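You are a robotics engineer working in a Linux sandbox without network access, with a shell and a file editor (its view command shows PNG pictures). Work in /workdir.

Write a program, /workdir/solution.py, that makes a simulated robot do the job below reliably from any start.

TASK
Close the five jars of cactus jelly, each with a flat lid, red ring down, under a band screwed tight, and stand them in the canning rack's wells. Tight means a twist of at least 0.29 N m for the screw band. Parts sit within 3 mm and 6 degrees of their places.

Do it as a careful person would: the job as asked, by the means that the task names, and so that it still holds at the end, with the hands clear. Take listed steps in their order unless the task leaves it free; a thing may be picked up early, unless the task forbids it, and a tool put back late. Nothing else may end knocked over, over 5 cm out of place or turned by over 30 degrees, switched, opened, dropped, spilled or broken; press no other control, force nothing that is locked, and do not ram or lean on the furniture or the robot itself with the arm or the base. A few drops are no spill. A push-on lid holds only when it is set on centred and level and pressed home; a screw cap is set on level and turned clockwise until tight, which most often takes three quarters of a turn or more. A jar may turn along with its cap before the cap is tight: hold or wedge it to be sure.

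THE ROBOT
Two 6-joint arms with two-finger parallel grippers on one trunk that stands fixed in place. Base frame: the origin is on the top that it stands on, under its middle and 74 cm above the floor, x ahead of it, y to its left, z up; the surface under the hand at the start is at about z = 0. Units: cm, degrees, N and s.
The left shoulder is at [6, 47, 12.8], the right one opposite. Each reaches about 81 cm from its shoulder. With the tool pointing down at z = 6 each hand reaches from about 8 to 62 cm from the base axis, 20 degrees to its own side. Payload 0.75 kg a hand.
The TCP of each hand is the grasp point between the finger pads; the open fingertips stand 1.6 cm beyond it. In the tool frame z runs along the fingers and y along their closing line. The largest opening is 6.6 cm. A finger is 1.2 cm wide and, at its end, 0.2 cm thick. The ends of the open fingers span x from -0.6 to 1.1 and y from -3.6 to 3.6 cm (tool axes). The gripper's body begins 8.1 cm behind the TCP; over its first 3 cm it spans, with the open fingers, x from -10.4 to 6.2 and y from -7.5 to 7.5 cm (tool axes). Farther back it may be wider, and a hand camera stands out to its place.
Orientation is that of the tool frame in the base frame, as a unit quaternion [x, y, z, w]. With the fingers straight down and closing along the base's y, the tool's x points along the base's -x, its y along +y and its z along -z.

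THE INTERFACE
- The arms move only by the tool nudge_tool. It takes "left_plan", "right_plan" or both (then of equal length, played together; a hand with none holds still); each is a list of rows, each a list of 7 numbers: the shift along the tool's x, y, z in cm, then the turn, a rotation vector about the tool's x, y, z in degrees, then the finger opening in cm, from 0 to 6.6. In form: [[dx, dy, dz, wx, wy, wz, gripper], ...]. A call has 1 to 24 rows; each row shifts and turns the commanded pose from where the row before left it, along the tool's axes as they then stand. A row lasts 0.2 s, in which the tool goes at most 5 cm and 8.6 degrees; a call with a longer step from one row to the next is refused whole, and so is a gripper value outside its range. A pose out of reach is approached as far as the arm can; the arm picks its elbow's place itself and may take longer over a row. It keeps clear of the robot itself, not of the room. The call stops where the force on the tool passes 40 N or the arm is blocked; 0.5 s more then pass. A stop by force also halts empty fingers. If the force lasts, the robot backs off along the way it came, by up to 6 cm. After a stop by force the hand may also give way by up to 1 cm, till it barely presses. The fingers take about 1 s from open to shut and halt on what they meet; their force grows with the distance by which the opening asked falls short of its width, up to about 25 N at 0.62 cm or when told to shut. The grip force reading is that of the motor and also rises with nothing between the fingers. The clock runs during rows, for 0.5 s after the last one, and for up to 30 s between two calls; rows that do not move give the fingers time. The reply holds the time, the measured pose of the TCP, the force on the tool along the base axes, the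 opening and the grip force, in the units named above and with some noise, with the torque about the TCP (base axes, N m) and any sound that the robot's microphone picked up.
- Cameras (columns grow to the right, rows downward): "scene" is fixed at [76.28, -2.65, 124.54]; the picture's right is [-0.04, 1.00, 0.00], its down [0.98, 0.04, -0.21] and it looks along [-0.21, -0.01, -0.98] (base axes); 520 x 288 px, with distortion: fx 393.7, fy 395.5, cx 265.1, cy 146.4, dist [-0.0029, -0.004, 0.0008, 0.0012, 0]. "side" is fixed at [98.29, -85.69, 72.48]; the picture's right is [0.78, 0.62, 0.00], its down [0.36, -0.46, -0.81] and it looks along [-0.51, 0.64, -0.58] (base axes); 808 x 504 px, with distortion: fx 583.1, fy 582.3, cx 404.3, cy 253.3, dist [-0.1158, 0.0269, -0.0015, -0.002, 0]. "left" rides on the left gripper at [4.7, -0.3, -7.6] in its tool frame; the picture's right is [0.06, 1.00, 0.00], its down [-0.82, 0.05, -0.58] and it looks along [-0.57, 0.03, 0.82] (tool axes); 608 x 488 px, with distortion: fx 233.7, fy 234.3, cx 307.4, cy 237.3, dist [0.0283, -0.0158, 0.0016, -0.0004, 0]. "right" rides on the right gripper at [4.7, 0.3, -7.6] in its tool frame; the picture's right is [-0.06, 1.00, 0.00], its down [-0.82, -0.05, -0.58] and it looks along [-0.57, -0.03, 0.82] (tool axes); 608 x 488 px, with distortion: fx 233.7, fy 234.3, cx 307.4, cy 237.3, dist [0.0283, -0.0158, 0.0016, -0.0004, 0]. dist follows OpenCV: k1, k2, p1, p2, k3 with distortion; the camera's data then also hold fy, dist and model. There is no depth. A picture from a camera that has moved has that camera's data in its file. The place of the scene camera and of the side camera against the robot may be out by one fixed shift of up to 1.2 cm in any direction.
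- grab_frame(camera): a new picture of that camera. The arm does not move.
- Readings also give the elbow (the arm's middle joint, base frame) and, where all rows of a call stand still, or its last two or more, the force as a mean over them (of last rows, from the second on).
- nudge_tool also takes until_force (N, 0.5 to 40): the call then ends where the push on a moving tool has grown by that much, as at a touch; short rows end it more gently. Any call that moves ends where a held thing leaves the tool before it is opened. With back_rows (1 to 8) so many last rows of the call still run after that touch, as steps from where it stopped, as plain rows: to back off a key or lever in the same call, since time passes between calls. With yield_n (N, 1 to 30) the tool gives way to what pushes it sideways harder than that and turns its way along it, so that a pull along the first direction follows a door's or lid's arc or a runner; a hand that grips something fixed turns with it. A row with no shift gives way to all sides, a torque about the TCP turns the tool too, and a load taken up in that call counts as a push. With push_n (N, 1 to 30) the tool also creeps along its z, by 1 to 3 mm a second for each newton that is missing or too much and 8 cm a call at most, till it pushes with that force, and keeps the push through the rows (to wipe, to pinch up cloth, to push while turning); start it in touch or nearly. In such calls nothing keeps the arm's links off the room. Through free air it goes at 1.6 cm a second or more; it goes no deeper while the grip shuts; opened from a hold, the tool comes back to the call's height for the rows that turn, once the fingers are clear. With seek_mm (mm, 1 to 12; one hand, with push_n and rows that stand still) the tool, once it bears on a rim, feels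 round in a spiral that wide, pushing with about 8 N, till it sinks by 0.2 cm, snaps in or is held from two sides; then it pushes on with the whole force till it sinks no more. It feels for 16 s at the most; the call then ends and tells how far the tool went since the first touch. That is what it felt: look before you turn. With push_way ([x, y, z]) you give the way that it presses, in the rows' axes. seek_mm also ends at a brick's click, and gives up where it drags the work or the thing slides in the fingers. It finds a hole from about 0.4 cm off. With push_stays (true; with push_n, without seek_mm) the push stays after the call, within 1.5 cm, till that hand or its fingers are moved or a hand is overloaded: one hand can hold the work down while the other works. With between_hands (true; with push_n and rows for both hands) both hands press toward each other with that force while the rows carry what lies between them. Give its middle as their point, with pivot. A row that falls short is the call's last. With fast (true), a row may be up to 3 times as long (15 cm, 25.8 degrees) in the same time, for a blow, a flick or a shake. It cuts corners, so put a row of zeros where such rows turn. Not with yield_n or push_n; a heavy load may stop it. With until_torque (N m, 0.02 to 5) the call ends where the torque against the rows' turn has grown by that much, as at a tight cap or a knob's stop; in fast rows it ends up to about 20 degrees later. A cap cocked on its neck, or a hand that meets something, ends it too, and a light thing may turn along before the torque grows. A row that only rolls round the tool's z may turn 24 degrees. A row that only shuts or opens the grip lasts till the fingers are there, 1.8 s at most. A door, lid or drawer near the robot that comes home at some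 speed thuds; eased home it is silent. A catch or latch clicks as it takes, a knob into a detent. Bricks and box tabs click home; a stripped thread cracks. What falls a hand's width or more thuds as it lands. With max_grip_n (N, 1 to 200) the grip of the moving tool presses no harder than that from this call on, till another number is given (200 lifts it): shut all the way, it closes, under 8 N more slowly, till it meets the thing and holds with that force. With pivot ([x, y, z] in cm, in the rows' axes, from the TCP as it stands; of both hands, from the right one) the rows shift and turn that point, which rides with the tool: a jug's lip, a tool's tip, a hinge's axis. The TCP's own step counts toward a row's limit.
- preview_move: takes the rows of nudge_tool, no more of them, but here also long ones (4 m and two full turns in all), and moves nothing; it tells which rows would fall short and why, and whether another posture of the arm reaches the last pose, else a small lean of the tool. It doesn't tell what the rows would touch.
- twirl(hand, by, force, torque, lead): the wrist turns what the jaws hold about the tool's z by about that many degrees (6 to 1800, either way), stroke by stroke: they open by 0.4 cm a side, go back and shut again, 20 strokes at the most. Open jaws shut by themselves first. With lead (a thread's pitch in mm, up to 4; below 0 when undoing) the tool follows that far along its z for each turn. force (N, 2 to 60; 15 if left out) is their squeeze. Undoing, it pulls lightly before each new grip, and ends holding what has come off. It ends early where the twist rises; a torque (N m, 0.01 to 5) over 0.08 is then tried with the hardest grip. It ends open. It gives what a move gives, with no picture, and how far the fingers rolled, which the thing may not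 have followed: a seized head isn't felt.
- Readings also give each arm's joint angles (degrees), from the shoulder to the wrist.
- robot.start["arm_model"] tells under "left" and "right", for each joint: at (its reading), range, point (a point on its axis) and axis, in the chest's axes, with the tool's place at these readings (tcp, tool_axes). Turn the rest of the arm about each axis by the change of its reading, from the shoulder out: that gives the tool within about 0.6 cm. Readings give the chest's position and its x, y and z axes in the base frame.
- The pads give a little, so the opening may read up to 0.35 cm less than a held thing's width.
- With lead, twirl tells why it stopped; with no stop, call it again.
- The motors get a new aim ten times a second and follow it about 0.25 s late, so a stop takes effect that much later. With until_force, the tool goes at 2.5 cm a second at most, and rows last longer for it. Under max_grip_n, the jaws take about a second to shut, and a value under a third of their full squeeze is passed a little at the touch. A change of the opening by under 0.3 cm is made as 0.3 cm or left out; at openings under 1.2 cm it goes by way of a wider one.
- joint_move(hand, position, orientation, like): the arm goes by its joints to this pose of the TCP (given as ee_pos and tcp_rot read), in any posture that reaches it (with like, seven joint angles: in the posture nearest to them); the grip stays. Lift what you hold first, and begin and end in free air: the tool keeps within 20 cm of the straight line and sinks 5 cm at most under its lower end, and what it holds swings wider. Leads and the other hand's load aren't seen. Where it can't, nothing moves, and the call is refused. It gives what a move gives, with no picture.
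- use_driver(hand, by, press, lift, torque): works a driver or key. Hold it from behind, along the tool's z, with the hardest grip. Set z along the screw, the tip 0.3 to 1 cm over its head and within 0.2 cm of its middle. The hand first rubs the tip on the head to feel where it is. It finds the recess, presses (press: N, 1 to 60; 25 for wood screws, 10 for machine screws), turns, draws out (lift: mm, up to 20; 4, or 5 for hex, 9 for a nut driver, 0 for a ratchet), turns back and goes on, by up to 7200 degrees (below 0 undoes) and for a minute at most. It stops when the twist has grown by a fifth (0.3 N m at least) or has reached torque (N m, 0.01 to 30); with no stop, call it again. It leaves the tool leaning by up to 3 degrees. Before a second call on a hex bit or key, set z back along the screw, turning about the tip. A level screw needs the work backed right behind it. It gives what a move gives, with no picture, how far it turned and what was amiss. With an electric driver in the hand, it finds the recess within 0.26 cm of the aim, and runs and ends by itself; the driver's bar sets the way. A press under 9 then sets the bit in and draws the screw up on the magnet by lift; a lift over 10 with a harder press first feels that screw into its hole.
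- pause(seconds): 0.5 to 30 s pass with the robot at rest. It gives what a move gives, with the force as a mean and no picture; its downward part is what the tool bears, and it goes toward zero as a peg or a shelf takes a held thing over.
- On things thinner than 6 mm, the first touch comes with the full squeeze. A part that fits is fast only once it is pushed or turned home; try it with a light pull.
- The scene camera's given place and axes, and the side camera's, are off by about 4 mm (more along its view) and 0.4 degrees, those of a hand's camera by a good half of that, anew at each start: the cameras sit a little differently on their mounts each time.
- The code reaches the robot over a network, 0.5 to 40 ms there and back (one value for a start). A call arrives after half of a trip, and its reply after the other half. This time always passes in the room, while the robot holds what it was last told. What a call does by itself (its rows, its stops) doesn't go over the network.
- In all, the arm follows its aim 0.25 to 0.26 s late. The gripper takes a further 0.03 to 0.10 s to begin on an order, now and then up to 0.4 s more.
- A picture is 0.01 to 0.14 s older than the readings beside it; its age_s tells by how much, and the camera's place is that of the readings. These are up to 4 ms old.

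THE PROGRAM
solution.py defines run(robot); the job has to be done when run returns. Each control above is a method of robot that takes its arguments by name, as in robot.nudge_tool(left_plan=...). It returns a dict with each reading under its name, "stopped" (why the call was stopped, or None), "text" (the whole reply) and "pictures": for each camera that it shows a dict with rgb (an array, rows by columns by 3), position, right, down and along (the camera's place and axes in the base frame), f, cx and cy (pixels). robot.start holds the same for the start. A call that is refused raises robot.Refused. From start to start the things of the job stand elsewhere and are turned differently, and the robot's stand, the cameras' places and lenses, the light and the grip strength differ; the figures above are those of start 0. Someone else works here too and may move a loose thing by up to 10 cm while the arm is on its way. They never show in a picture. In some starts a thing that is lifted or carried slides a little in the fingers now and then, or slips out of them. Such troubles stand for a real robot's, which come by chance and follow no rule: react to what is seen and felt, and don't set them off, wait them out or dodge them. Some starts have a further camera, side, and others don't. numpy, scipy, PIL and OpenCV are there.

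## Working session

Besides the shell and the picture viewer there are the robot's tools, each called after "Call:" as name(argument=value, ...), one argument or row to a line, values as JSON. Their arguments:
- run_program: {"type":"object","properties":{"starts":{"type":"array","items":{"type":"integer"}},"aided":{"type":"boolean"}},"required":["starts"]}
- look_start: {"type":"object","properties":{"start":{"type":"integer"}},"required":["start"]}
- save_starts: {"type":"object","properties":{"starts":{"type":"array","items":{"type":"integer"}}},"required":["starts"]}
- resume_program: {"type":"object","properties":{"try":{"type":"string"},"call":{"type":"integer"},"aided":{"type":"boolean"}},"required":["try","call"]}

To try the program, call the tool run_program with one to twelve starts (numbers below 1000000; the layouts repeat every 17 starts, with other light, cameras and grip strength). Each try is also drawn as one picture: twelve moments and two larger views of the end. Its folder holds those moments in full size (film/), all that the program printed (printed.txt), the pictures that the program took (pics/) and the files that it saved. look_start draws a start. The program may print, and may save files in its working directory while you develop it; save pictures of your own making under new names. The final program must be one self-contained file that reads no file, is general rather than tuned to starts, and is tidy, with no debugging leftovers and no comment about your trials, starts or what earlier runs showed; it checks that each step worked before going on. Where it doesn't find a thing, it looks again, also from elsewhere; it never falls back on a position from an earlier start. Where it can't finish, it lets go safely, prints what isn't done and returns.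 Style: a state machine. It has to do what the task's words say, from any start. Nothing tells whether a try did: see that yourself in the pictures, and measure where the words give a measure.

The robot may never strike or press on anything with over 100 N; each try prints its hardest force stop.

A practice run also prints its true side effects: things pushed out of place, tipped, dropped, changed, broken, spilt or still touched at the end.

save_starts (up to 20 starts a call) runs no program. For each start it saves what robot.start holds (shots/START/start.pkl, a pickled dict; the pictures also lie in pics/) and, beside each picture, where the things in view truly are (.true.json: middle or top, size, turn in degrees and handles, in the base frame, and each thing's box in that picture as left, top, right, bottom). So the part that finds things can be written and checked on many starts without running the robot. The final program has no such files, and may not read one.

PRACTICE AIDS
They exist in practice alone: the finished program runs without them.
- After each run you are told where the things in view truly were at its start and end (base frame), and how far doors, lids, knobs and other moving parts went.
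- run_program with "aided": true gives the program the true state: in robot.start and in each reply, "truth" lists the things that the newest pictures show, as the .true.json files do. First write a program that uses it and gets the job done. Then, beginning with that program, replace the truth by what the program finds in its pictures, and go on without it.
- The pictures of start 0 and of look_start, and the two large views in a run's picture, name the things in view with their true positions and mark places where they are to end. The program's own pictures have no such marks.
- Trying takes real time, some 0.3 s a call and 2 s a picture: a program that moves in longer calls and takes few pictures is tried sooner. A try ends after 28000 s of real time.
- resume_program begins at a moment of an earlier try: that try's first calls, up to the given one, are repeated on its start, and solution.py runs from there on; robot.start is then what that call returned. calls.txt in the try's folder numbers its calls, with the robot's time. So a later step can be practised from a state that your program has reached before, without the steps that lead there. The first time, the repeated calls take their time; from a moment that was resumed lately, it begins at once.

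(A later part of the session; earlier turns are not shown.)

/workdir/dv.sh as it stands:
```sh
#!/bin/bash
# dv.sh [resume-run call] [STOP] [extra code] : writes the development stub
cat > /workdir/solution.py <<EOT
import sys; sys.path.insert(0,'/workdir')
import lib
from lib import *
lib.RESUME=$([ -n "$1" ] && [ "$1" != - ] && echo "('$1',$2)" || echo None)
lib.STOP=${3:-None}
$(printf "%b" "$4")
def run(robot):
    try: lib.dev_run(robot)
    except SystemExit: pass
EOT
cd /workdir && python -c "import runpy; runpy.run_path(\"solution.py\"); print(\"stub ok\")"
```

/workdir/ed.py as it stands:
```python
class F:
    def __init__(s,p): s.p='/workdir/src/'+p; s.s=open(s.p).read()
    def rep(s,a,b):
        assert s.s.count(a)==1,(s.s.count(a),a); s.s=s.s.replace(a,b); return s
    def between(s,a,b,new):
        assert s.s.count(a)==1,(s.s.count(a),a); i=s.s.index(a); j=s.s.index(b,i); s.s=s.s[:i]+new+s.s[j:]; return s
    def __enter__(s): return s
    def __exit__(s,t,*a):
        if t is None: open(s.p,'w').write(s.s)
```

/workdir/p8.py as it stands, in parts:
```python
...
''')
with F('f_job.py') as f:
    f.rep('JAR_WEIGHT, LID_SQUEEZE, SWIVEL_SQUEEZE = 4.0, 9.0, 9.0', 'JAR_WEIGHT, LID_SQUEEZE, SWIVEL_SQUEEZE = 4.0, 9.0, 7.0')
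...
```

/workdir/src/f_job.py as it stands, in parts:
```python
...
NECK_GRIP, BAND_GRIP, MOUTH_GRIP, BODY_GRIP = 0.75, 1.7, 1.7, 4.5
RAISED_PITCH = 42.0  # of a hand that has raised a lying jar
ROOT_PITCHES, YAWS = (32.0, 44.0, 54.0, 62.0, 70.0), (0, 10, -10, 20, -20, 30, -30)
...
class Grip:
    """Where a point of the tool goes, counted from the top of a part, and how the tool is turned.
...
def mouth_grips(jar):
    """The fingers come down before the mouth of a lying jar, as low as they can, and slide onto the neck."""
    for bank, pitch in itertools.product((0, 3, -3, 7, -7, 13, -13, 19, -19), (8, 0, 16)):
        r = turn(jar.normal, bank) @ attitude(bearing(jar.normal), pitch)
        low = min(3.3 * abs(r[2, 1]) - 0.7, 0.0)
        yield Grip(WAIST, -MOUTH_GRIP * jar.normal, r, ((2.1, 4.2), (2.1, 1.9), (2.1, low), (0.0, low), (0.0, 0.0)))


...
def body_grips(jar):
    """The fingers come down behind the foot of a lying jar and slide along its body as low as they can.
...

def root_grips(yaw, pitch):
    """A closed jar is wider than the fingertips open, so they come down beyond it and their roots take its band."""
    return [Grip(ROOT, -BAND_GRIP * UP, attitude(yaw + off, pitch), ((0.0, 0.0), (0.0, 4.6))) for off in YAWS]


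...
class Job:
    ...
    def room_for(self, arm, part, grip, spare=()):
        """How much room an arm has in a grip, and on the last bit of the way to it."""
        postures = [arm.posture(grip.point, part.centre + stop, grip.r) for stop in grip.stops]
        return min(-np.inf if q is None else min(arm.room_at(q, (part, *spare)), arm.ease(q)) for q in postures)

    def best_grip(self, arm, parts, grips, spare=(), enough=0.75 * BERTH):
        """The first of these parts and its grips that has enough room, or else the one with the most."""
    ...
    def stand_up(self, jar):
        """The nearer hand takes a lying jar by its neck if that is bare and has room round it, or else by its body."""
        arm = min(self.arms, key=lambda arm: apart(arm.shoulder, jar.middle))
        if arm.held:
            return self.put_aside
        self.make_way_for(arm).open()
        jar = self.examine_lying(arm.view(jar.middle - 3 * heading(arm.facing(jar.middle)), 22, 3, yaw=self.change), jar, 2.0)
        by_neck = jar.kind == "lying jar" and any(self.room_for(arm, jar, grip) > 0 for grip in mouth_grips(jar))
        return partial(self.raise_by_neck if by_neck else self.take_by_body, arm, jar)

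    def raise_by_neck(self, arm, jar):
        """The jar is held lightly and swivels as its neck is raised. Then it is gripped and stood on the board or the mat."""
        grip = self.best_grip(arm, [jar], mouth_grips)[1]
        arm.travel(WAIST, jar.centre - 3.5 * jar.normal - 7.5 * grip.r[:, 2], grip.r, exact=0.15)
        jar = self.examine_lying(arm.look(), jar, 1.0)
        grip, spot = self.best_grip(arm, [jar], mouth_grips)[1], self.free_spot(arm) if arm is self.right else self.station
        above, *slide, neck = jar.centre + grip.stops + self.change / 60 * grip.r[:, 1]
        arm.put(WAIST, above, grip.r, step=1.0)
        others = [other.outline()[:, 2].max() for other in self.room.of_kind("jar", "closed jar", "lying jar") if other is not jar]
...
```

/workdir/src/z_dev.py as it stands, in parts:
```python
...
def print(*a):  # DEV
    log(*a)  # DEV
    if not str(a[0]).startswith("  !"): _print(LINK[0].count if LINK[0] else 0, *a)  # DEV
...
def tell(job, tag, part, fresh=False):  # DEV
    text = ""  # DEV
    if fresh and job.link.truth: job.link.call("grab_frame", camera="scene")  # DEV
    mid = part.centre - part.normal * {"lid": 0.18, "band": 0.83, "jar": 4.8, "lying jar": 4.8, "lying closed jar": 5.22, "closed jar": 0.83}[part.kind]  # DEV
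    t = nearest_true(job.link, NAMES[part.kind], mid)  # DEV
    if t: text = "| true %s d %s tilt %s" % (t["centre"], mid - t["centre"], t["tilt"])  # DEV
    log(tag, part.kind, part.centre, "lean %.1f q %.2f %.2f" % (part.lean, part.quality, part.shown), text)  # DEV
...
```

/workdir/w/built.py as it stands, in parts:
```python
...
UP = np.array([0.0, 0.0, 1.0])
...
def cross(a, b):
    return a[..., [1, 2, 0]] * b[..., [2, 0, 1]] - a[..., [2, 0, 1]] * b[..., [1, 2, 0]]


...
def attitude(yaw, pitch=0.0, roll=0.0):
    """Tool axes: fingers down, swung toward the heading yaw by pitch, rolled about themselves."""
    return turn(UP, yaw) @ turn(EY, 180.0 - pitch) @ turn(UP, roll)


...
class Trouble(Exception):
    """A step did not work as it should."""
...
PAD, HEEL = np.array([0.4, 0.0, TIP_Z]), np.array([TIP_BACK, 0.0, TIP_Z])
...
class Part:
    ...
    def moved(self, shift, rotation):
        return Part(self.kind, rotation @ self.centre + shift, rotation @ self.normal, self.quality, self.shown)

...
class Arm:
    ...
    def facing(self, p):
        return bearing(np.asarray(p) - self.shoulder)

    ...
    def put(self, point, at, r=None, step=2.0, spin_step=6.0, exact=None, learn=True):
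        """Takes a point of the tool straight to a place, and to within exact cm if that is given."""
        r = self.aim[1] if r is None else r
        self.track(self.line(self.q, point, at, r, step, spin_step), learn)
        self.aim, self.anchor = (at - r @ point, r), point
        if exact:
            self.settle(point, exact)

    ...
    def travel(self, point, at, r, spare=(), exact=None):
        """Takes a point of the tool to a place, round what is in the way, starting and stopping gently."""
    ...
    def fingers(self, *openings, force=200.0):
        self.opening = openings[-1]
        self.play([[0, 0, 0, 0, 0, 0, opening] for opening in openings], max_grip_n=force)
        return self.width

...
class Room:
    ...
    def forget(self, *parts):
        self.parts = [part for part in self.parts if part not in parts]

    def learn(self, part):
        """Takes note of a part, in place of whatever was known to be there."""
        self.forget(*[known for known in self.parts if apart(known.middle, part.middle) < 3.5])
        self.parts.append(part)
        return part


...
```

```bash
cd /workdir && python - <<'E'
from ed import F
with F('f_job.py') as f:
    f.rep('''def root_grips(yaw, pitch):''','''def rolling_pushes(jar, way, yaw):
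    """The shut fingertips come down beside a lying jar, above its axis, and roll it this way."""
    for along, off, pitch in itertools.product((0, 2, -2, 3.5, -3.5), (0, 45, -45, 90, -90), (8, 25)):
        grip = Grip(PAD, jar.middle - jar.centre + along * jar.normal + 1.2 * UP, attitude(yaw + off, pitch))
        grip.stops = [grip.offset + aside * way + up * UP for aside, up in ((-4.9, 4.0), (-4.9, 0.0), (ROLL_BY - 3.6, 0.0), (-2.5, 4.0))]
        yield grip


def root_grips(yaw, pitch):''')
    f.rep('''RAISED_PITCH = 42.0 ''','''ROLL_BY = 2.5  # a lying jar that has no room round it
RAISED_PITCH = 42.0 ''')
    f.between('''        by_neck = jar.kind == "lying jar" and''','''    def raise_by_neck(''','''        if jar.kind == "lying jar" and any(self.room_for(arm, jar, grip) > 0 for grip in mouth_grips(jar)):
            return partial(self.raise_by_neck, arm, jar)
        if any(self.room_for(arm, jar, grip) > 0 for grip in body_grips(jar)):
            return partial(self.take_by_body, arm, jar)
        self.roll_clear(arm, jar)
        raise Trouble("the fingers had no room round the lying jar")

    def roll_clear(self, arm, jar):
        def room_after(way):
            rolled = jar.moved(ROLL_BY * way, np.eye(3))
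            return max(self.room_for(arm, rolled, grip, [jar]) for grip in body_grips(rolled))

        way = max(cross(UP, jar.normal), cross(jar.normal, UP), key=room_after)
        arm.fingers(0.0)
        grip = self.best_grip(arm, [jar], lambda jar: rolling_pushes(jar, way, arm.facing(jar.middle)))[1]
        above, *sweep = jar.centre + grip.stops
        arm.travel(PAD, above, grip.r, exact=0.2)
        for at, step in zip(sweep, (0.6, 0.15, 0.6)):
            arm.put(PAD, at, step=step)
        tell(self, "rolled", jar, True)  # DEV
        self.room.forget(jar)

''')
E
cat >> t83.py <<'E'
    job.room.learn(jar); arm=job.left
    for way in (cross(UP,jar.normal),cross(jar.normal,UP)):
        rolled=jar.moved(ROLL_BY*way,np.eye(3)); print(way,max(job.room_for(arm,rolled,g,[jar]) for g in body_grips(rolled)))
        arm.opening=0.0; print('   push',np.array([job.room_for(arm,jar,g) for g in rolling_pushes(jar,way,arm.facing(jar.middle))])[:20]); arm.opening=6.6
E
OMP_NUM_THREADS=1 python -u t83.py; python build.py w/built.py; ./dv.sh - - None
```

```text
086_start5
[('puck', 0.75)] 23.43298971185304
   left [48.5  12.42  4.5 ] 6
      ('F', -10) [0.82 0.37 1.48 -inf 1.47 -inf 1.44]
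      ('F', -3) [1.55 1.39 1.53 0.65 1.5  -inf 1.47]
      ('F', 5) [1.51 1.61 1.56 1.72 1.6  1.2  1.55]
[-0.1   0.99  0.  ] 1.8557143806379255
   push [1.2  4.36 0.41 2.42 0.8  3.47 -inf -inf -inf 0.39 0.36 3.87 -inf 2.34 -inf 2.81 -inf -inf -inf -inf]
[ 0.1  -0.99  0.  ] 2.6549943917639824
   push [3.88 4.13 3.57 4.42 3.61 4.25 2.81 2.82 2.88 2.73 3.28 3.41 2.96 3.51 2.96 3.3  2.09 2.18 2.1  1.84]
086_start15
[('lid', 3.84), ('puck', 5.49), ('puck', 5.43)] 14.914357421840336
   left [48.75 10.1   4.5 ] -6
      ('F', -10) [ -inf  -inf -0.62  -inf -0.58  -inf -0.61]
      ('F', -3) [-0.55 -0.61 -0.61  -inf -0.52  -inf -0.62]
      ('F', 5) [-0.55 -0.61 -0.6  -0.55 -0.51 -0.61 -0.6 ]
[ 0.1   0.99 -0.  ] 1.7983192781897464
   push [0.56 1.65 0.35 1.65 0.37 1.65 -inf -inf -inf 0.39 -inf 1.79 -inf 1.75 -inf 1.94 -inf -inf -inf -inf]
[-0.1  -0.99  0.  ] -0.9928279349005362
   push [3.15 4.39 2.76 4.51 2.77 4.51 1.69 1.77 1.7  1.49 2.34 4.67 1.89 4.07 1.85 3.84 0.44 0.67 0.4  0.4 ]
2238 lines; longest 175
stub ok
```

Call:
run_program(
  starts=[170,172,173,175,176,177,180,181,182,183,184,185],
  aided=true,
)

```text
start 170: the program ran to its end; ended at 1870 s after 1216 calls; force stops 1, the hardest at 44 N; side effects: none; picture: runs/091_start170/film.png
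truly, at the start (base frame, cm): canning rack middle [45.5, -4.0, 1.9], turned 92.0 degrees; jelly jar middle [60.8, -47.2, 5.8], turned -63.0 degrees; flat lid middle [59.2, 17.0, 2.4], turned 89.0 degrees; jelly jar middle [55.9, -27.6, 5.8], turned 163.0 degrees; flat lid middle [59.3, 27.4, 2.4], turned 89.0 degrees; jelly jar middle [45.8, -31.3, 5.8], turned 0.0 degrees; flat lid middle [59.4, 37.8, 2.4], turned 89.0 degrees; jelly jar middle [32.1, -56.2, 3.4], turned 2.0 degrees; flat lid middle [59.5, 48.2, 2.4], turned 89.0 degrees; jelly jar middle [35.0, -34.8, 5.8], turned -8.0 degrees; flat lid middle [48.2, 22.3, 2.4], turned 89.0 degrees; screw band middle [37.2, 17.2, 1.8], turned 89.0 degrees; screw band middle [35.6, 28.2, 1.8], turned -80.0 degrees; screw band middle [37.4, 38.0, 1.8], turned 89.0 degrees; screw band middle [32.9, 51.1, 1.5], turned 91.0 degrees; screw band middle [48.5, 44.2, 1.8], turned 45.0 degrees
truly, at the end (base frame, cm): canning rack middle [45.5, -4.0, 1.9], turned 92.0 degrees; jelly jar middle [42.7, 3.8, 5.6], turned -66.0 degrees; flat lid middle [52.1, 1.1, 10.4], turned 16.0 degrees; jelly jar middle [43.4, -12.1, 5.6], turned 34.0 degrees; flat lid middle [43.4, -12.0, 10.4], turned -96.0 degrees; jelly jar middle [52.2, 1.1, 5.6], turned 1.0 degrees; flat lid middle [42.8, 3.8, 10.4], turned 9.0 degrees; jelly jar middle [37.3, -4.5, 5.6], turned 105.0 degrees; flat lid middle [37.4, -4.6, 10.4], turned -76.0 degrees; jelly jar middle [52.5, -8.6, 5.6], turned -18.0 degrees; flat lid middle [52.5, -8.7, 10.4], turned 4.0 degrees; screw band middle [52.2, 1.1, 10.0], turned -72.0 degrees; screw band middle [52.5, -8.6, 10.0], turned 102.0 degrees; screw band middle [43.4, -12.1, 10.0], turned 163.0 degrees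; screw band middle [37.3, -4.5, 10.0], turned -176.0 degrees; screw band middle [42.7, 3.8, 10.0], turned -138.0 degrees
640 Trouble: stopped in row 4 (left hand): the force on the tool passed its limit at 44 N (the readings are from after the stop)
1216 All jars stand closed in the rack.

start 172: the program ran to its end; ended at 1509 s after 997 calls; force stops 0; side effects: none; picture: runs/091_start172/film.png
truly, at the start (base frame, cm): canning rack middle [55.5, -9.0, 1.9], turned 93.0 degrees; jelly jar middle [68.1, -48.8, 5.8], turned -105.0 degrees; flat lid middle [65.7, 12.2, 2.4], turned 93.0 degrees; jelly jar middle [58.4, -34.9, 5.8], turned 167.0 degrees; flat lid middle [65.2, 22.6, 2.4], turned 93.0 degrees; jelly jar middle [40.2, -53.3, 5.8], turned 61.0 degrees; flat lid middle [64.7, 33.0, 2.4], turned 93.0 degrees; jelly jar middle [39.1, -41.6, 5.8], turned -70.0 degrees; flat lid middle [64.2, 43.4, 2.4], turned 93.0 degrees; jelly jar middle [46.8, -31.1, 5.8], turned -178.0 degrees; flat lid middle [54.5, 16.9, 2.4], turned 93.0 degrees; screw band middle [43.7, 11.2, 1.8], turned 93.0 degrees; screw band middle [43.0, 26.4, 1.8], turned 92.0 degrees; screw band middle [52.9, 26.4, 1.8], turned -67.0 degrees; screw band middle [39.0, 43.7, 1.8], turned -158.0 degrees; screw band middle [53.5, 37.7, 1.8], turned 93.0 degrees
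truly, at the end (base frame, cm): canning rack middle [55.5, -9.0, 1.9], turned 93.0 degrees; jelly jar middle [47.1, -9.6, 5.6], turned -128.0 degrees; flat lid middle [62.7, -13.3, 10.4], turned 28.0 degrees; jelly jar middle [62.6, -13.4, 5.6], turned 134.0 degrees; flat lid middle [53.4, -16.9, 10.4], turned -18.0 degrees; jelly jar middle [52.6, -1.4, 5.6], turned 34.0 degrees; flat lid middle [47.1, -9.5, 10.4], turned -20.0 degrees; jelly jar middle [53.4, -16.9, 5.6], turned -129.0 degrees; flat lid middle [52.6, -1.4, 10.4], turned -26.0 degrees; jelly jar middle [62.1, -3.8, 5.6], turned 172.0 degrees; flat lid middle [62.1, -3.7, 10.4], turned 11.0 degrees; screw band middle [53.4, -16.9, 10.0], turned -95.0 degrees; screw band middle [62.1, -3.8, 10.0], turned -86.0 degrees; screw band middle [62.6, -13.4, 10.0], turned 105.0 degrees; screw band middle [52.6, -1.4, 10.0], turned -12.0 degrees; screw band middle [47.1, -9.6, 10.0], turned -122.0 degrees
997 All jars stand closed in the rack.

start 173: the program ran to its end; ended at 1934 s after 1246 calls; force stops 0; side effects: cj jar2 broken; picture: runs/091_start173/film.png
truly, at the start (base frame, cm): canning rack middle [52.1, -4.1, 1.9], turned 3.0 degrees; jelly jar middle [50.8, -49.0, 5.8], turned 145.0 degrees; flat lid middle [59.4, 18.0, 2.4], turned 93.0 degrees; jelly jar middle [61.6, -28.0, 5.8], turned 7.0 degrees; flat lid middle [58.8, 28.4, 2.4], turned 93.0 degrees; jelly jar middle [61.4, -47.4, 5.8], turned 71.0 degrees; flat lid middle [58.3, 38.8, 2.4], turned 93.0 degrees; jelly jar middle [34.2, -26.4, 5.8], turned 8.0 degrees; flat lid middle [57.7, 49.2, 2.4], turned 93.0 degrees; jelly jar middle [46.3, -23.2, 5.8], turned 15.0 degrees; flat lid middle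 [48.1, 22.6, 2.4], turned 93.0 degrees; screw band middle [37.4, 16.8, 1.8], turned 93.0 degrees; screw band middle [34.0, 27.2, 1.8], turned -111.0 degrees; screw band middle [36.3, 37.6, 1.8], turned 93.0 degrees; screw band middle [32.9, 47.8, 1.8], turned 4.0 degrees; screw band middle [47.0, 43.4, 1.8], turned 93.0 degrees
truly, at the end (base frame, cm): canning rack middle [52.1, -4.1, 1.9], turned 3.0 degrees; jelly jar middle [51.7, 4.1, 5.6], turned 147.0 degrees; flat lid middle [57.5, -10.3, 10.4], turned -32.0 degrees; jelly jar middle [57.5, -10.4, 5.6], turned -63.0 degrees; flat lid middle [47.6, -10.9, 10.4], turned 13.0 degrees; jelly jar middle [1275.9, -1593.1, -6073.2], turned 114.0 degrees; flat lid middle [51.8, 4.1, 10.4], turned 0.0 degrees; jelly jar middle [47.7, -10.9, 5.6], turned -27.0 degrees; flat lid middle [57.7, 49.2, 2.4], turned 93.0 degrees; jelly jar middle [59.9, -0.9, 5.6], turned -28.0 degrees; flat lid middle [60.0, -0.9, 10.4], turned 12.0 degrees; screw band middle [57.5, -10.4, 10.0], turned -114.0 degrees; screw band middle [59.9, -0.9, 10.0], turned 77.0 degrees; screw band middle [47.7, -10.9, 10.0], turned -80.0 degrees; screw band middle [33.0, 47.9, 1.8], turned 4.0 degrees; screw band middle [51.7, 4.1, 10.0], turned -89.0 degrees
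680 Trouble: stopped in row 9 (right hand): the held thing left the tool
737 Trouble: stopped in row 8 (right hand): the held thing left the tool
777 Trouble: the jar in work is not found
795 Trouble: the jar in work is not seen
836 Trouble: the jar in work is not found
883 Trouble: the fingers have missed the lid
889 Trouble: the jar in work is not seen
930 Trouble: the jar in work is not found
1123 Trouble: the right hand has no room to take the next part
1123 Trouble: the right hand has no room to take the next part
1123 Trouble: the right hand has no room to take the next part
1123 Trouble: the right hand has no room to take the next part
1123 Trouble: the right hand has no room to take the next part
1125 Trouble: the jar is not where it was
1165 Trouble: no further jar is seen
1205 Trouble: no further jar is seen
1245 Trouble: no further jar is seen
1246 Not done: 1 of the jars do not stand closed in the rack.

start 175: the program ran to its end; ended at 1846 s after 1233 calls; force stops 1, the hardest at 40 N; side effects: none; picture: runs/091_start175/film.png
truly, at the start (base frame, cm): canning rack middle [48.9, -11.1, 1.9], turned 87.0 degrees; jelly jar middle [49.4, -53.8, 5.8], turned -8.0 degrees; flat lid middle [64.0, 13.1, 2.4], turned 92.0 degrees; jelly jar middle [60.7, -30.5, 5.8], turned 121.0 degrees; flat lid middle [63.6, 23.5, 2.4], turned 92.0 degrees; jelly jar middle [60.8, -51.4, 5.8], turned 140.0 degrees; flat lid middle [63.3, 33.9, 2.4], turned 92.0 degrees; jelly jar middle [39.4, -52.1, 5.8], turned -86.0 degrees; flat lid middle [63.0, 44.3, 2.4], turned 92.0 degrees; jelly jar middle [42.0, -37.1, 5.8], turned 132.0 degrees; flat lid middle [52.8, 17.9, 2.4], turned 92.0 degrees; screw band middle [39.4, 10.7, 1.8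], turned -171.0 degrees; screw band middle [35.4, 22.6, 1.7], turned -179.0 degrees; screw band middle [41.3, 33.2, 1.8], turned 92.0 degrees; screw band middle [36.4, 45.8, 1.6], turned -128.0 degrees; screw band middle [52.9, 37.8, 1.8], turned 75.0 degrees
truly, at the end (base frame, cm): canning rack middle [48.9, -11.2, 1.9], turned 87.0 degrees; jelly jar middle [46.8, -3.2, 5.6], turned -88.0 degrees; flat lid middle [46.1, -19.0, 10.4], turned -22.0 degrees; jelly jar middle [55.5, -16.3, 5.6], turned 60.0 degrees; flat lid middle [55.9, -6.6, 10.4], turned -1.0 degrees; jelly jar middle [56.0, -6.6, 5.6], turned 156.0 degrees; flat lid middle [40.6, -11.0, 10.4], turned 19.0 degrees; jelly jar middle [40.6, -10.9, 5.6], turned -87.0 degrees; flat lid middle [46.8, -3.3, 10.4], turned -68.0 degrees; jelly jar middle [46.0, -18.9, 5.6], turned 47.0 degrees; flat lid middle [55.5, -16.3, 10.4], turned -6.0 degrees; screw band middle [46.0, -18.9, 10.0], turned -5.0 degrees; screw band middle [55.5, -16.3, 10.0], turned -6.0 degrees; screw band middle [56.0, -6.6, 10.0], turned -97.0 degrees; screw band middle [46.8, -3.2, 10.0], turned -18.0 degrees; screw band middle [40.6, -10.9, 10.0], turned -97.0 degrees
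311 Trouble: the lid is not where it was
1169 Trouble: stopped in row 1 (left hand): the force on the tool passed its limit at 40 N (the readings are from after the stop)
1233 All jars stand closed in the rack.

start 176: the program ran to its end; ended at 2377 s after 1545 calls; force stops 3, the hardest at 40 N; side effects: none; picture: runs/091_start176/film.png
truly, at the start (base frame, cm): canning rack middle [50.8, -7.8, 1.9], turned 179.0 degrees; jelly jar middle [68.5, -52.7, 5.8], turned 59.0 degrees; flat lid middle [61.9, 13.1, 2.4], turned 90.0 degrees; jelly jar middle [62.6, -38.0, 5.8], turned -23.0 degrees; flat lid middle [62.0, 23.5, 2.4], turned 90.0 degrees; jelly jar middle [53.5, -42.5, 5.8], turned 92.0 degrees; flat lid middle [62.0, 33.9, 2.4], turned 90.0 degrees; jelly jar middle [40.4, -45.8, 5.8], turned 34.0 degrees; flat lid middle [62.0, 44.3, 2.4], turned 90.0 degrees; jelly jar middle [53.4, -53.4, 5.8], turned -39.0 degrees; flat lid middle [50.9, 18.3, 2.4], turned 90.0 degrees; screw band middle [39.9, 13.1, 1.8], turned 90.0 degrees; screw band middle [36.5, 24.0, 1.8], turned -25.0 degrees; screw band middle [48.9, 28.8, 1.8], turned 3.0 degrees; screw band middle [34.3, 44.5, 1.8], turned -87.0 degrees; screw band middle [45.5, 44.3, 1.8], turned 130.0 degrees
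truly, at the end (base frame, cm): canning rack middle [50.8, -7.8, 1.9], turned 179.0 degrees; jelly jar middle [15.4, 29.1, 3.5], turned 4.0 degrees; flat lid middle [50.8, -16.0, 10.4], turned -33.0 degrees; jelly jar middle [50.7, -16.0, 5.6], turned -107.0 degrees; flat lid middle [42.8, -10.2, 10.4], turned 20.0 degrees; jelly jar middle [58.8, -10.5, 5.6], turned 93.0 degrees; flat lid middle [55.9, -0.9, 10.4], turned -10.0 degrees; jelly jar middle [42.7, -10.2, 5.6], turned 30.0 degrees; flat lid middle [15.6, 24.3, 3.7], turned 2.0 degrees; jelly jar middle [55.8, -1.0, 5.6], turned -55.0 degrees; flat lid middle [58.8, -10.4, 10.4], turned -8.0 degrees; screw band middle [42.7, -10.2, 10.0], turned -41.0 degrees; screw band middle [58.8, -10.5, 10.0], turned 153.0 degrees; screw band middle [50.7, -16.0, 10.0], turned 140.0 degrees; screw band middle [55.8, -1.0, 10.0], turned 68.0 degrees; screw band middle [15.6, 24.8, 3.6], turned -5.0 degrees
298 Trouble: the jar is not where it was
1183 Trouble: the jar in work is not seen
1228 Trouble: the jar in work is not found
1287 Trouble: stopped in row 8 (left hand): the force on the tool passed its limit at 40 N (the readings are from after the stop)
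1333 Trouble: the fingers have pushed the lying jar along
1375 Trouble: the fingers have pushed the lying jar along
1413 Trouble: stopped in row 6 (left hand): the force on the tool passed its limit at 40 N (the readings are from after the stop)
1454 Trouble: stopped in row 8 (left hand): the force on the tool passed its limit at 40 N (the readings are from after the stop)
1501 Trouble: the jar in work is not found
1544 Trouble: the jar in work is not found
1545 Not done: 1 of the jars do not stand closed in the rack.

start 177: the program ran to its end; ended at 761 s after 476 calls; force stops 0; side effects: cj jar1 broken; picture: runs/091_start177/film.png
truly, at the start (base frame, cm): canning rack middle [49.3, -11.5, 1.9], turned 84.0 degrees; jelly jar middle [52.9, -35.5, 5.8], turned 135.0 degrees; flat lid middle [62.4, 11.2, 2.4], turned 88.0 degrees; jelly jar middle [67.9, -33.0, 5.8], turned -100.0 degrees; flat lid middle [62.7, 21.6, 2.4], turned 88.0 degrees; jelly jar middle [51.3, -53.7, 5.8], turned 16.0 degrees; flat lid middle [63.0, 32.0, 2.4], turned 88.0 degrees; jelly jar middle [42.1, -47.2, 5.8], turned 172.0 degrees; flat lid middle [63.3, 42.4, 2.4], turned 88.0 degrees; jelly jar middle [28.4, -37.9, 3.4], turned 91.0 degrees; flat lid middle [51.6, 16.7, 2.4], turned 88.0 degrees; screw band middle [39.5, 34.6, 1.8], turned 151.0 degrees; screw band middle [40.3, 13.5, 1.8], turned 47.0 degrees; screw band middle [50.6, 26.5, 1.8], turned 11.0 degrees; screw band middle [51.4, 47.3, 1.8], turned -169.0 degrees; screw band middle [52.2, 37.5, 1.8], turned 88.0 degrees
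truly, at the end (base frame, cm): canning rack middle [49.3, -11.5, 1.9], turned 84.0 degrees; jelly jar middle [55.5, -17.2, 5.6], turned 81.0 degrees; flat lid middle [62.4, 11.2, 2.4], turned 88.0 degrees; jelly jar middle [1288.7, -1495.3, -6070.9], turned -100.0 degrees; flat lid middle [62.7, 21.6, 2.4], turned 88.0 degrees; jelly jar middle [51.3, -53.7, 5.8], turned 16.0 degrees; flat lid middle [63.0, 32.0, 2.4], turned 88.0 degrees; jelly jar middle [42.1, -47.2, 5.8], turned 172.0 degrees; flat lid middle [63.3, 42.4, 2.4], turned 88.0 degrees; jelly jar middle [28.4, -37.9, 3.4], turned 91.0 degrees; flat lid middle [55.5, -17.2, 10.4], turned -7.0 degrees; screw band middle [39.5, 34.6, 1.8], turned 151.0 degrees; screw band middle [55.5, -17.2, 10.0], turned -127.0 degrees; screw band middle [50.6, 26.4, 1.8], turned 11.0 degrees; screw band middle [51.4, 47.3, 1.8], turned -169.0 degrees; screw band middle [52.2, 37.5, 1.8], turned 88.0 degrees
330 Trouble: stopped in row 1 (right hand): the held thing left the tool
353 Trouble: stopped in row 9 (right hand): the held thing left the tool
375 Trouble: the jar in work is not seen
399 Trouble: the jar in work is not seen
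419 Trouble: the jar in work is not seen
429 Trouble: the jar in work is not seen
447 Trouble: there is no free way for the left arm
465 Trouble: there is no free way for the left arm
475 Trouble: the jar in work is not seen
476 Not done: 4 of the jars do not stand closed in the rack.

start 180: the program ran to its end; ended at 535 s after 309 calls; force stops 0; side effects: cj lid4 on the floor; cj jar2 broken; picture: runs/091_start180/film.png
truly, at the start (base frame, cm): canning rack middle [54.2, -10.1, 1.9], turned -92.0 degrees; jelly jar middle [51.4, -40.2, 5.8], turned -9.0 degrees; flat lid middle [62.5, 12.6, 2.4], turned 89.0 degrees; jelly jar middle [66.1, -33.6, 5.8], turned -104.0 degrees; flat lid middle [62.6, 23.0, 2.4], turned 89.0 degrees; jelly jar middle [50.6, -28.1, 5.8], turned -177.0 degrees; flat lid middle [62.8, 33.4, 2.4], turned 89.0 degrees; jelly jar middle [48.6, -52.7, 5.8], turned -41.0 degrees; flat lid middle [63.0, 43.8, 2.4], turned 89.0 degrees; jelly jar middle [39.7, -29.9, 5.8], turned 45.0 degrees; flat lid middle [51.6, 18.0, 2.4], turned 89.0 degrees; screw band middle [40.5, 13.0, 1.8], turned 89.0 degrees; screw band middle [37.3, 22.1, 1.8], turned -100.0 degrees; screw band middle [51.7, 30.5, 1.8], turned 68.0 degrees; screw band middle [37.8, 46.8, 1.7], turned 27.0 degrees; screw band middle [53.0, 42.6, 1.8], turned -62.0 degrees
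truly, at the end (base frame, cm): canning rack middle [54.2, -10.1, 1.9], turned -92.0 degrees; jelly jar middle [51.4, -40.2, 5.8], turned -9.0 degrees; flat lid middle [62.5, 12.6, 2.4], turned 89.0 degrees; jelly jar middle [66.1, -33.6, 5.8], turned -104.0 degrees; flat lid middle [62.6, 23.0, 2.4], turned 89.0 degrees; jelly jar middle [1284.6, -1594.9, -6069.2], turned -108.0 degrees; flat lid middle [62.8, 33.4, 2.4], turned 89.0 degrees; jelly jar middle [48.6, -52.7, 5.8], turned -41.0 degrees; flat lid middle [63.0, 43.8, 2.4], turned 89.0 degrees; jelly jar middle [39.7, -29.9, 5.8], turned 45.0 degrees; flat lid middle [30.5, 57.5, -73.8], turned 167.0 degrees; screw band middle [40.0, 34.5, 1.8], turned 114.0 degrees; screw band middle [37.3, 22.1, 1.8], turned -100.0 degrees; screw band middle [51.7, 30.5, 1.8], turned 68.0 degrees; screw band middle [37.8, 46.8, 1.7], turned 27.0 degrees; screw band middle [53.0, 42.7, 1.8], turned -62.0 degrees
154 Trouble: the jar is not where it was
158 Trouble: the jar in work is not seen
179 Trouble: stopped in row 7 (left hand): the held thing left the tool
193 Trouble: the jar in work is not seen
240 Trouble: the jar in work is not seen
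264 Trouble: the jar in work is not seen
284 Trouble: the jar in work is not seen
294 Trouble: the jar in work is not seen
308 Trouble: the jar in work is not seen
309 Not done: 5 of the jars do not stand closed in the rack.

start 181: the program ran to its end; ended at 2254 s after 1412 calls; force stops 0; side effects: none; picture: runs/091_start181/film.png
truly, at the start (base frame, cm): canning rack middle [53.7, -10.9, 1.9], turned 87.0 degrees; jelly jar middle [64.4, -48.0, 5.8], turned 137.0 degrees; flat lid middle [65.1, 10.1, 2.4], turned 91.0 degrees; jelly jar middle [59.3, -36.6, 5.8], turned 138.0 degrees; flat lid middle [65.0, 20.5, 2.4], turned 91.0 degrees; jelly jar middle [51.9, -53.3, 5.8], turned -60.0 degrees; flat lid middle [64.9, 30.9, 2.4], turned 91.0 degrees; jelly jar middle [27.3, -53.0, 3.4], turned 97.0 degrees; flat lid middle [64.7, 41.3, 2.4], turned 91.0 degrees; jelly jar middle [41.9, -37.3, 5.8], turned 129.0 degrees; flat lid middle [54.0, 15.2, 2.4], turned 91.0 degrees; screw band middle [43.1, 9.8, 1.8], turned 91.0 degrees; screw band middle [43.0, 20.2, 1.8], turned 91.0 degrees; screw band middle [42.9, 30.6, 1.8], turned 91.0 degrees; screw band middle [39.1, 45.8, 1.5], turned -143.0 degrees; screw band middle [52.1, 43.3, 1.8], turned -2.0 degrees
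truly, at the end (base frame, cm): canning rack middle [54.1, -9.7, 1.9], turned 89.0 degrees; jelly jar middle [60.8, -14.9, 5.6], turned 113.0 degrees; flat lid middle [65.2, 10.1, 2.4], turned 91.0 degrees; jelly jar middle [65.1, -21.0, 3.4], turned 110.0 degrees; flat lid middle [60.7, -14.9, 10.4], turned -31.0 degrees; jelly jar middle [51.5, -17.7, 5.6], turned -103.0 degrees; flat lid middle [51.6, -17.7, 10.4], turned -44.0 degrees; jelly jar middle [51.5, -1.8, 5.6], turned -148.0 degrees; flat lid middle [51.5, -1.8, 10.4], turned -31.0 degrees; jelly jar middle [61.0, -4.9, 5.6], turned 104.0 degrees; flat lid middle [61.0, -5.0, 10.4], turned 25.0 degrees; screw band middle [51.5, -17.7, 10.0], turned -111.0 degrees; screw band middle [61.0, -4.9, 10.0], turned -72.0 degrees; screw band middle [60.8, -14.9, 10.0], turned -127.0 degrees; screw band middle [39.1, 45.8, 1.5], turned -143.0 degrees; screw band middle [51.5, -1.8, 10.0], turned 137.0 degrees
113 Trouble: stopped in row 11 (right hand): the held thing left the tool
127 Trouble: the fingers had no room round the lying jar
215 Trouble: stopped in row 7 (left hand): the held thing left the tool
390 Trouble: the fingers had no room round the lying jar
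446 Trouble: the lid is not where it was
629 Trouble: the fingers had no room round the lying jar
886 Trouble: stopped in row 7 (right hand): the held thing left the tool
1083 Trouble: the closed jar is not where it was
1143 Trouble: the fingers had no room round the lying jar
1170 Trouble: the fingers had no room round the lying jar
1212 Trouble: no further jar is seen
1235 Trouble: the fingers had no room round the lying jar
1261 Trouble: the fingers had no room round the lying jar
1286 Trouble: the fingers had no room round the lying jar
1328 Trouble: no further jar is seen
1369 Trouble: no further jar is seen
1410 Trouble: no further jar is seen
1412 Not done: 1 of the jars do not stand closed in the rack.

start 182: the program ran to its end; ended at 2051 s after 1329 calls; force stops 0; side effects: none; picture: runs/091_start182/film.png
truly, at the start (base frame, cm): canning rack middle [50.8, -9.2, 1.9], turned 88.0 degrees; jelly jar middle [41.2, -51.4, 5.8], turned 49.0 degrees; flat lid middle [64.3, 10.4, 2.4], turned 89.0 degrees; jelly jar middle [54.8, -30.5, 5.8], turned 55.0 degrees; flat lid middle [64.5, 20.8, 2.4], turned 89.0 degrees; jelly jar middle [55.0, -47.6, 5.8], turned -89.0 degrees; flat lid middle [64.7, 31.2, 2.4], turned 89.0 degrees; jelly jar middle [43.8, -41.7, 5.8], turned -179.0 degrees; flat lid middle [64.9, 41.6, 2.4], turned 89.0 degrees; jelly jar middle [65.5, -44.2, 5.8], turned 79.0 degrees; flat lid middle [53.4, 15.8, 2.4], turned 89.0 degrees; screw band middle [42.3, 10.8, 1.8], turned 89.0 degrees; screw band middle [53.0, 27.1, 1.8], turned 83.0 degrees; screw band middle [37.6, 23.2, 1.8], turned -167.0 degrees; screw band middle [41.3, 36.7, 1.8], turned 45.0 degrees; screw band middle [53.8, 36.6,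 1.8], turned 89.0 degrees
truly, at the end (base frame, cm): canning rack middle [50.8, -9.2, 1.9], turned 88.0 degrees; jelly jar middle [42.7, -8.9, 5.6], turned -3.0 degrees; flat lid middle [42.7, -8.9, 10.4], turned -12.0 degrees; jelly jar middle [57.3, -14.5, 5.6], turned -15.0 degrees; flat lid middle [57.8, -4.5, 10.4], turned -73.0 degrees; jelly jar middle [47.9, -17.1, 5.6], turned -69.0 degrees; flat lid middle [48.7, -1.2, 10.4], turned 50.0 degrees; jelly jar middle [57.9, -4.5, 5.6], turned 76.0 degrees; flat lid middle [47.8, -17.0, 10.4], turned 24.0 degrees; jelly jar middle [48.7, -1.2, 5.6], turned 148.0 degrees; flat lid middle [57.4, -14.5, 10.4], turned -14.0 degrees; screw band middle [57.9, -4.5, 10.0], turned -133.0 degrees; screw band middle [48.7, -1.2, 10.0], turned -45.0 degrees; screw band middle [57.3, -14.5, 10.0], turned -2.0 degrees; screw band middle [47.9, -17.1, 10.0], turned -109.0 degrees; screw band middle [42.7, -8.9, 10.0], turned -130.0 degrees
281 Trouble: the closed jar is not where it was
1329 All jars stand closed in the rack.

start 183: the program ran to its end; ended at 1656 s after 1068 calls; force stops 0; side effects: none; picture: runs/091_start183/film.png
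truly, at the start (base frame, cm): canning rack middle [57.1, -9.4, 1.9], turned 179.0 degrees; jelly jar middle [53.3, -39.3, 5.8], turned 122.0 degrees; flat lid middle [64.0, 11.0, 2.4], turned 93.0 degrees; jelly jar middle [67.5, -29.2, 5.8], turned -5.0 degrees; flat lid middle [63.5, 21.4, 2.4], turned 93.0 degrees; jelly jar middle [48.1, -49.1, 5.8], turned -86.0 degrees; flat lid middle [62.9, 31.8, 2.4], turned 93.0 degrees; jelly jar middle [64.1, -38.1, 5.8], turned -3.0 degrees; flat lid middle [62.4, 42.2, 2.4], turned 93.0 degrees; jelly jar middle [57.0, -52.0, 5.8], turned -179.0 degrees; flat lid middle [52.8, 15.6, 2.4], turned 93.0 degrees; screw band middle [42.1, 9.9, 1.8], turned 93.0 degrees; screw band middle [36.5, 20.2, 1.8], turned 110.0 degrees; screw band middle [34.7, 31.0, 1.7], turned -168.0 degrees; screw band middle [40.4, 41.0, 1.8], turned 93.0 degrees; screw band middle [51.9, 41.0, 1.8], turned 18.0 degrees
truly, at the end (base frame, cm): canning rack middle [57.5, -9.4, 1.9], turned -179.0 degrees; jelly jar middle [65.6, -11.7, 5.6], turned 142.0 degrees; flat lid middle [52.6, -2.7, 10.4], turned 17.0 degrees; jelly jar middle [52.6, -2.8, 5.6], turned -32.0 degrees; flat lid middle [62.4, -2.5, 10.4], turned -3.0 degrees; jelly jar middle [49.8, -12.1, 5.6], turned -86.0 degrees; flat lid middle [65.7, -11.7, 10.4], turned 1.0 degrees; jelly jar middle [62.4, -2.5, 5.6], turned -25.0 degrees; flat lid middle [49.9, -12.1, 10.4], turned 5.0 degrees; jelly jar middle [57.8, -17.5, 5.6], turned 157.0 degrees; flat lid middle [57.8, -17.5, 10.4], turned 13.0 degrees; screw band middle [62.4, -2.5, 10.0], turned -68.0 degrees; screw band middle [52.6, -2.8, 10.0], turned -52.0 degrees; screw band middle [65.6, -11.7, 10.0], turned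 18.0 degrees; screw band middle [49.8, -12.1, 10.0], turned -82.0 degrees; screw band middle [57.8, -17.5, 10.0], turned 179.0 degrees
116 Trouble: stopped in row 7 (left hand): the held thing left the tool
864 Trouble: the lid is not where it was
1020 Trouble: something is in the way above the ring
1068 All jars stand closed in the rack.

start 184: the program ran to its end; ended at 3134 s after 2039 calls; force stops 0; side effects: none; picture: runs/091_start184/film.png
truly, at the start (base frame, cm): canning rack middle [52.3, -9.3, 1.9], turned 90.0 degrees; jelly jar middle [66.2, -43.1, 5.8], turned 3.0 degrees; flat lid middle [65.0, 10.9, 2.4], turned 93.0 degrees; jelly jar middle [38.0, -39.9, 5.8], turned 80.0 degrees; flat lid middle [64.5, 21.3, 2.4], turned 93.0 degrees; jelly jar middle [62.5, -32.6, 5.8], turned -13.0 degrees; flat lid middle [63.9, 31.7, 2.4], turned 93.0 degrees; jelly jar middle [46.1, -50.8, 5.8], turned -35.0 degrees; flat lid middle [63.4, 42.1, 2.4], turned 93.0 degrees; jelly jar middle [50.7, -29.7, 5.8], turned 139.0 degrees; flat lid middle [53.8, 15.5, 2.4], turned 93.0 degrees; screw band middle [43.0, 9.8, 1.8], turned 93.0 degrees; screw band middle [42.5, 20.2, 1.8], turned 93.0 degrees; screw band middle [38.8, 31.3, 1.8], turned -64.0 degrees; screw band middle [39.7, 46.2, 1.6], turned 138.0 degrees; screw band middle [53.9, 41.8, 1.8], turned -169.0 degrees
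truly, at the end (base frame, cm): canning rack middle [52.4, -9.3, 1.9], turned 90.0 degrees; jelly jar middle [49.9, -1.4, 5.6], turned -39.0 degrees; flat lid middle [34.3, 11.5, 0.7], turned 42.0 degrees; jelly jar middle [44.1, -9.4, 5.6], turned 67.0 degrees; flat lid middle [49.9, -17.3, 10.4], turned -19.0 degrees; jelly jar middle [49.8, -17.2, 5.6], turned -80.0 degrees; flat lid middle [44.1, -9.4, 10.4], turned 20.0 degrees; jelly jar middle [40.9, 8.2, 5.8], turned -4.0 degrees; flat lid middle [49.9, -1.4, 10.4], turned -34.0 degrees; jelly jar middle [59.2, -14.3, 5.6], turned 78.0 degrees; flat lid middle [59.1, -14.3, 10.4], turned 2.0 degrees; screw band middle [44.1, -9.4, 10.0], turned -51.0 degrees; screw band middle [59.2, -14.3, 10.0], turned -91.0 degrees; screw band middle [49.8, -17.2, 10.0], turned 86.0 degrees; screw band middle [39.7, 46.3, 1.6], turned 138.0 degrees; screw band middle [49.9, -1.4, 10.0], turned -35.0 degrees
501 Trouble: the right hand has no room to take the next part
767 Trouble: the right hand has no room to take the next part
837 Trouble: the right hand has no room to take the next part
909 Trouble: the right hand has no room to take the next part
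1238 Trouble: the right hand has no room to take the next part
1272 Trouble: the right hand has no room to take the next part
1299 Trouble: the right hand has no room to take the next part
1335 Trouble: the right hand has no room to take the next part
1351 Trouble: the right camera gets no view of [59. -4.  4.]
1370 Trouble: the right hand has no room to take the next part
1399 Trouble: the right hand has no room to take the next part
1428 Trouble: the right hand has no room to take the next part
1463 Trouble: the right hand has no room to take the next part
1498 Trouble: the right hand has no room to take the next part
1628 Trouble: the lid does not sit in the fingers as it should
1636 Trouble: the lid does not sit in the fingers as it should
1643 Trouble: the lid does not sit in the fingers as it should
1684 Trouble: the fingers have missed the lid
1730 Trouble: a part is missing
1774 Trouble: a part is missing
1818 Trouble: a part is missing
1862 Trouble: a part is missing
1906 Trouble: a part is missing
1950 Trouble: a part is missing
1994 Trouble: a part is missing
2038 Trouble: a part is missing
2039 Not done: 1 of the jars do not stand closed in the rack.

start 185: the program ran to its end; ended at 1833 s after 1216 calls; force stops 0; side effects: none; picture: runs/091_start185/film.png
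truly, at the start (base frame, cm): canning rack middle [47.9, -4.5, 1.9], turned 91.0 degrees; jelly jar middle [31.8, -34.9, 5.8], turned 115.0 degrees; flat lid middle [60.5, 16.0, 2.4], turned 92.0 degrees; jelly jar middle [47.0, -23.3, 5.8], turned -22.0 degrees; flat lid middle [60.1, 26.4, 2.4], turned 92.0 degrees; jelly jar middle [56.6, -48.6, 5.8], turned -134.0 degrees; flat lid middle [59.6, 36.8, 2.4], turned 92.0 degrees; jelly jar middle [44.9, -58.4, 3.4], turned -177.0 degrees; flat lid middle [59.2, 47.2, 2.4], turned 92.0 degrees; jelly jar middle [33.1, -58.5, 3.4], turned 1.0 degrees; flat lid middle [49.3, 20.7, 2.4], turned 92.0 degrees; screw band middle [38.5, 15.0, 1.8], turned 92.0 degrees; screw band middle [38.1, 25.4, 1.8], turned 92.0 degrees; screw band middle [37.8, 38.3, 1.8], turned 86.0 degrees; screw band middle [30.8, 51.1, 1.4], turned -2.0 degrees; screw band middle [41.9, 49.5, 1.8], turned 66.0 degrees
truly, at the end (base frame, cm): canning rack middle [47.9, -4.5, 1.9], turned 91.0 degrees; jelly jar middle [45.7, -12.4, 5.6], turned 18.0 degrees; flat lid middle [45.6, -12.4, 10.4], turned -41.0 degrees; jelly jar middle [54.8, -9.3, 5.6], turned -51.0 degrees; flat lid middle [54.5, 0.5, 10.4], turned 26.0 degrees; jelly jar middle [54.5, 0.5, 5.6], turned -137.0 degrees; flat lid middle [45.3, 3.2, 10.4], turned 32.0 degrees; jelly jar middle [45.3, 3.3, 5.6], turned -1.0 degrees; flat lid middle [39.8, -4.8, 10.4], turned -29.0 degrees; jelly jar middle [39.8, -4.7, 5.6], turned 28.0 degrees; flat lid middle [54.8, -9.3, 10.4], turned 39.0 degrees; screw band middle [45.7, -12.4, 10.0], turned -116.0 degrees; screw band middle [54.8, -9.3, 10.0], turned -56.0 degrees; screw band middle [54.5, 0.5, 10.0], turned -78.0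 degrees; screw band middle [39.8, -4.7, 10.0], turned 131.0 degrees; screw band middle [45.3, 3.3, 10.0], turned -99.0 degrees
981 Trouble: no further jar is seen
1216 All jars stand closed in the rack.
```

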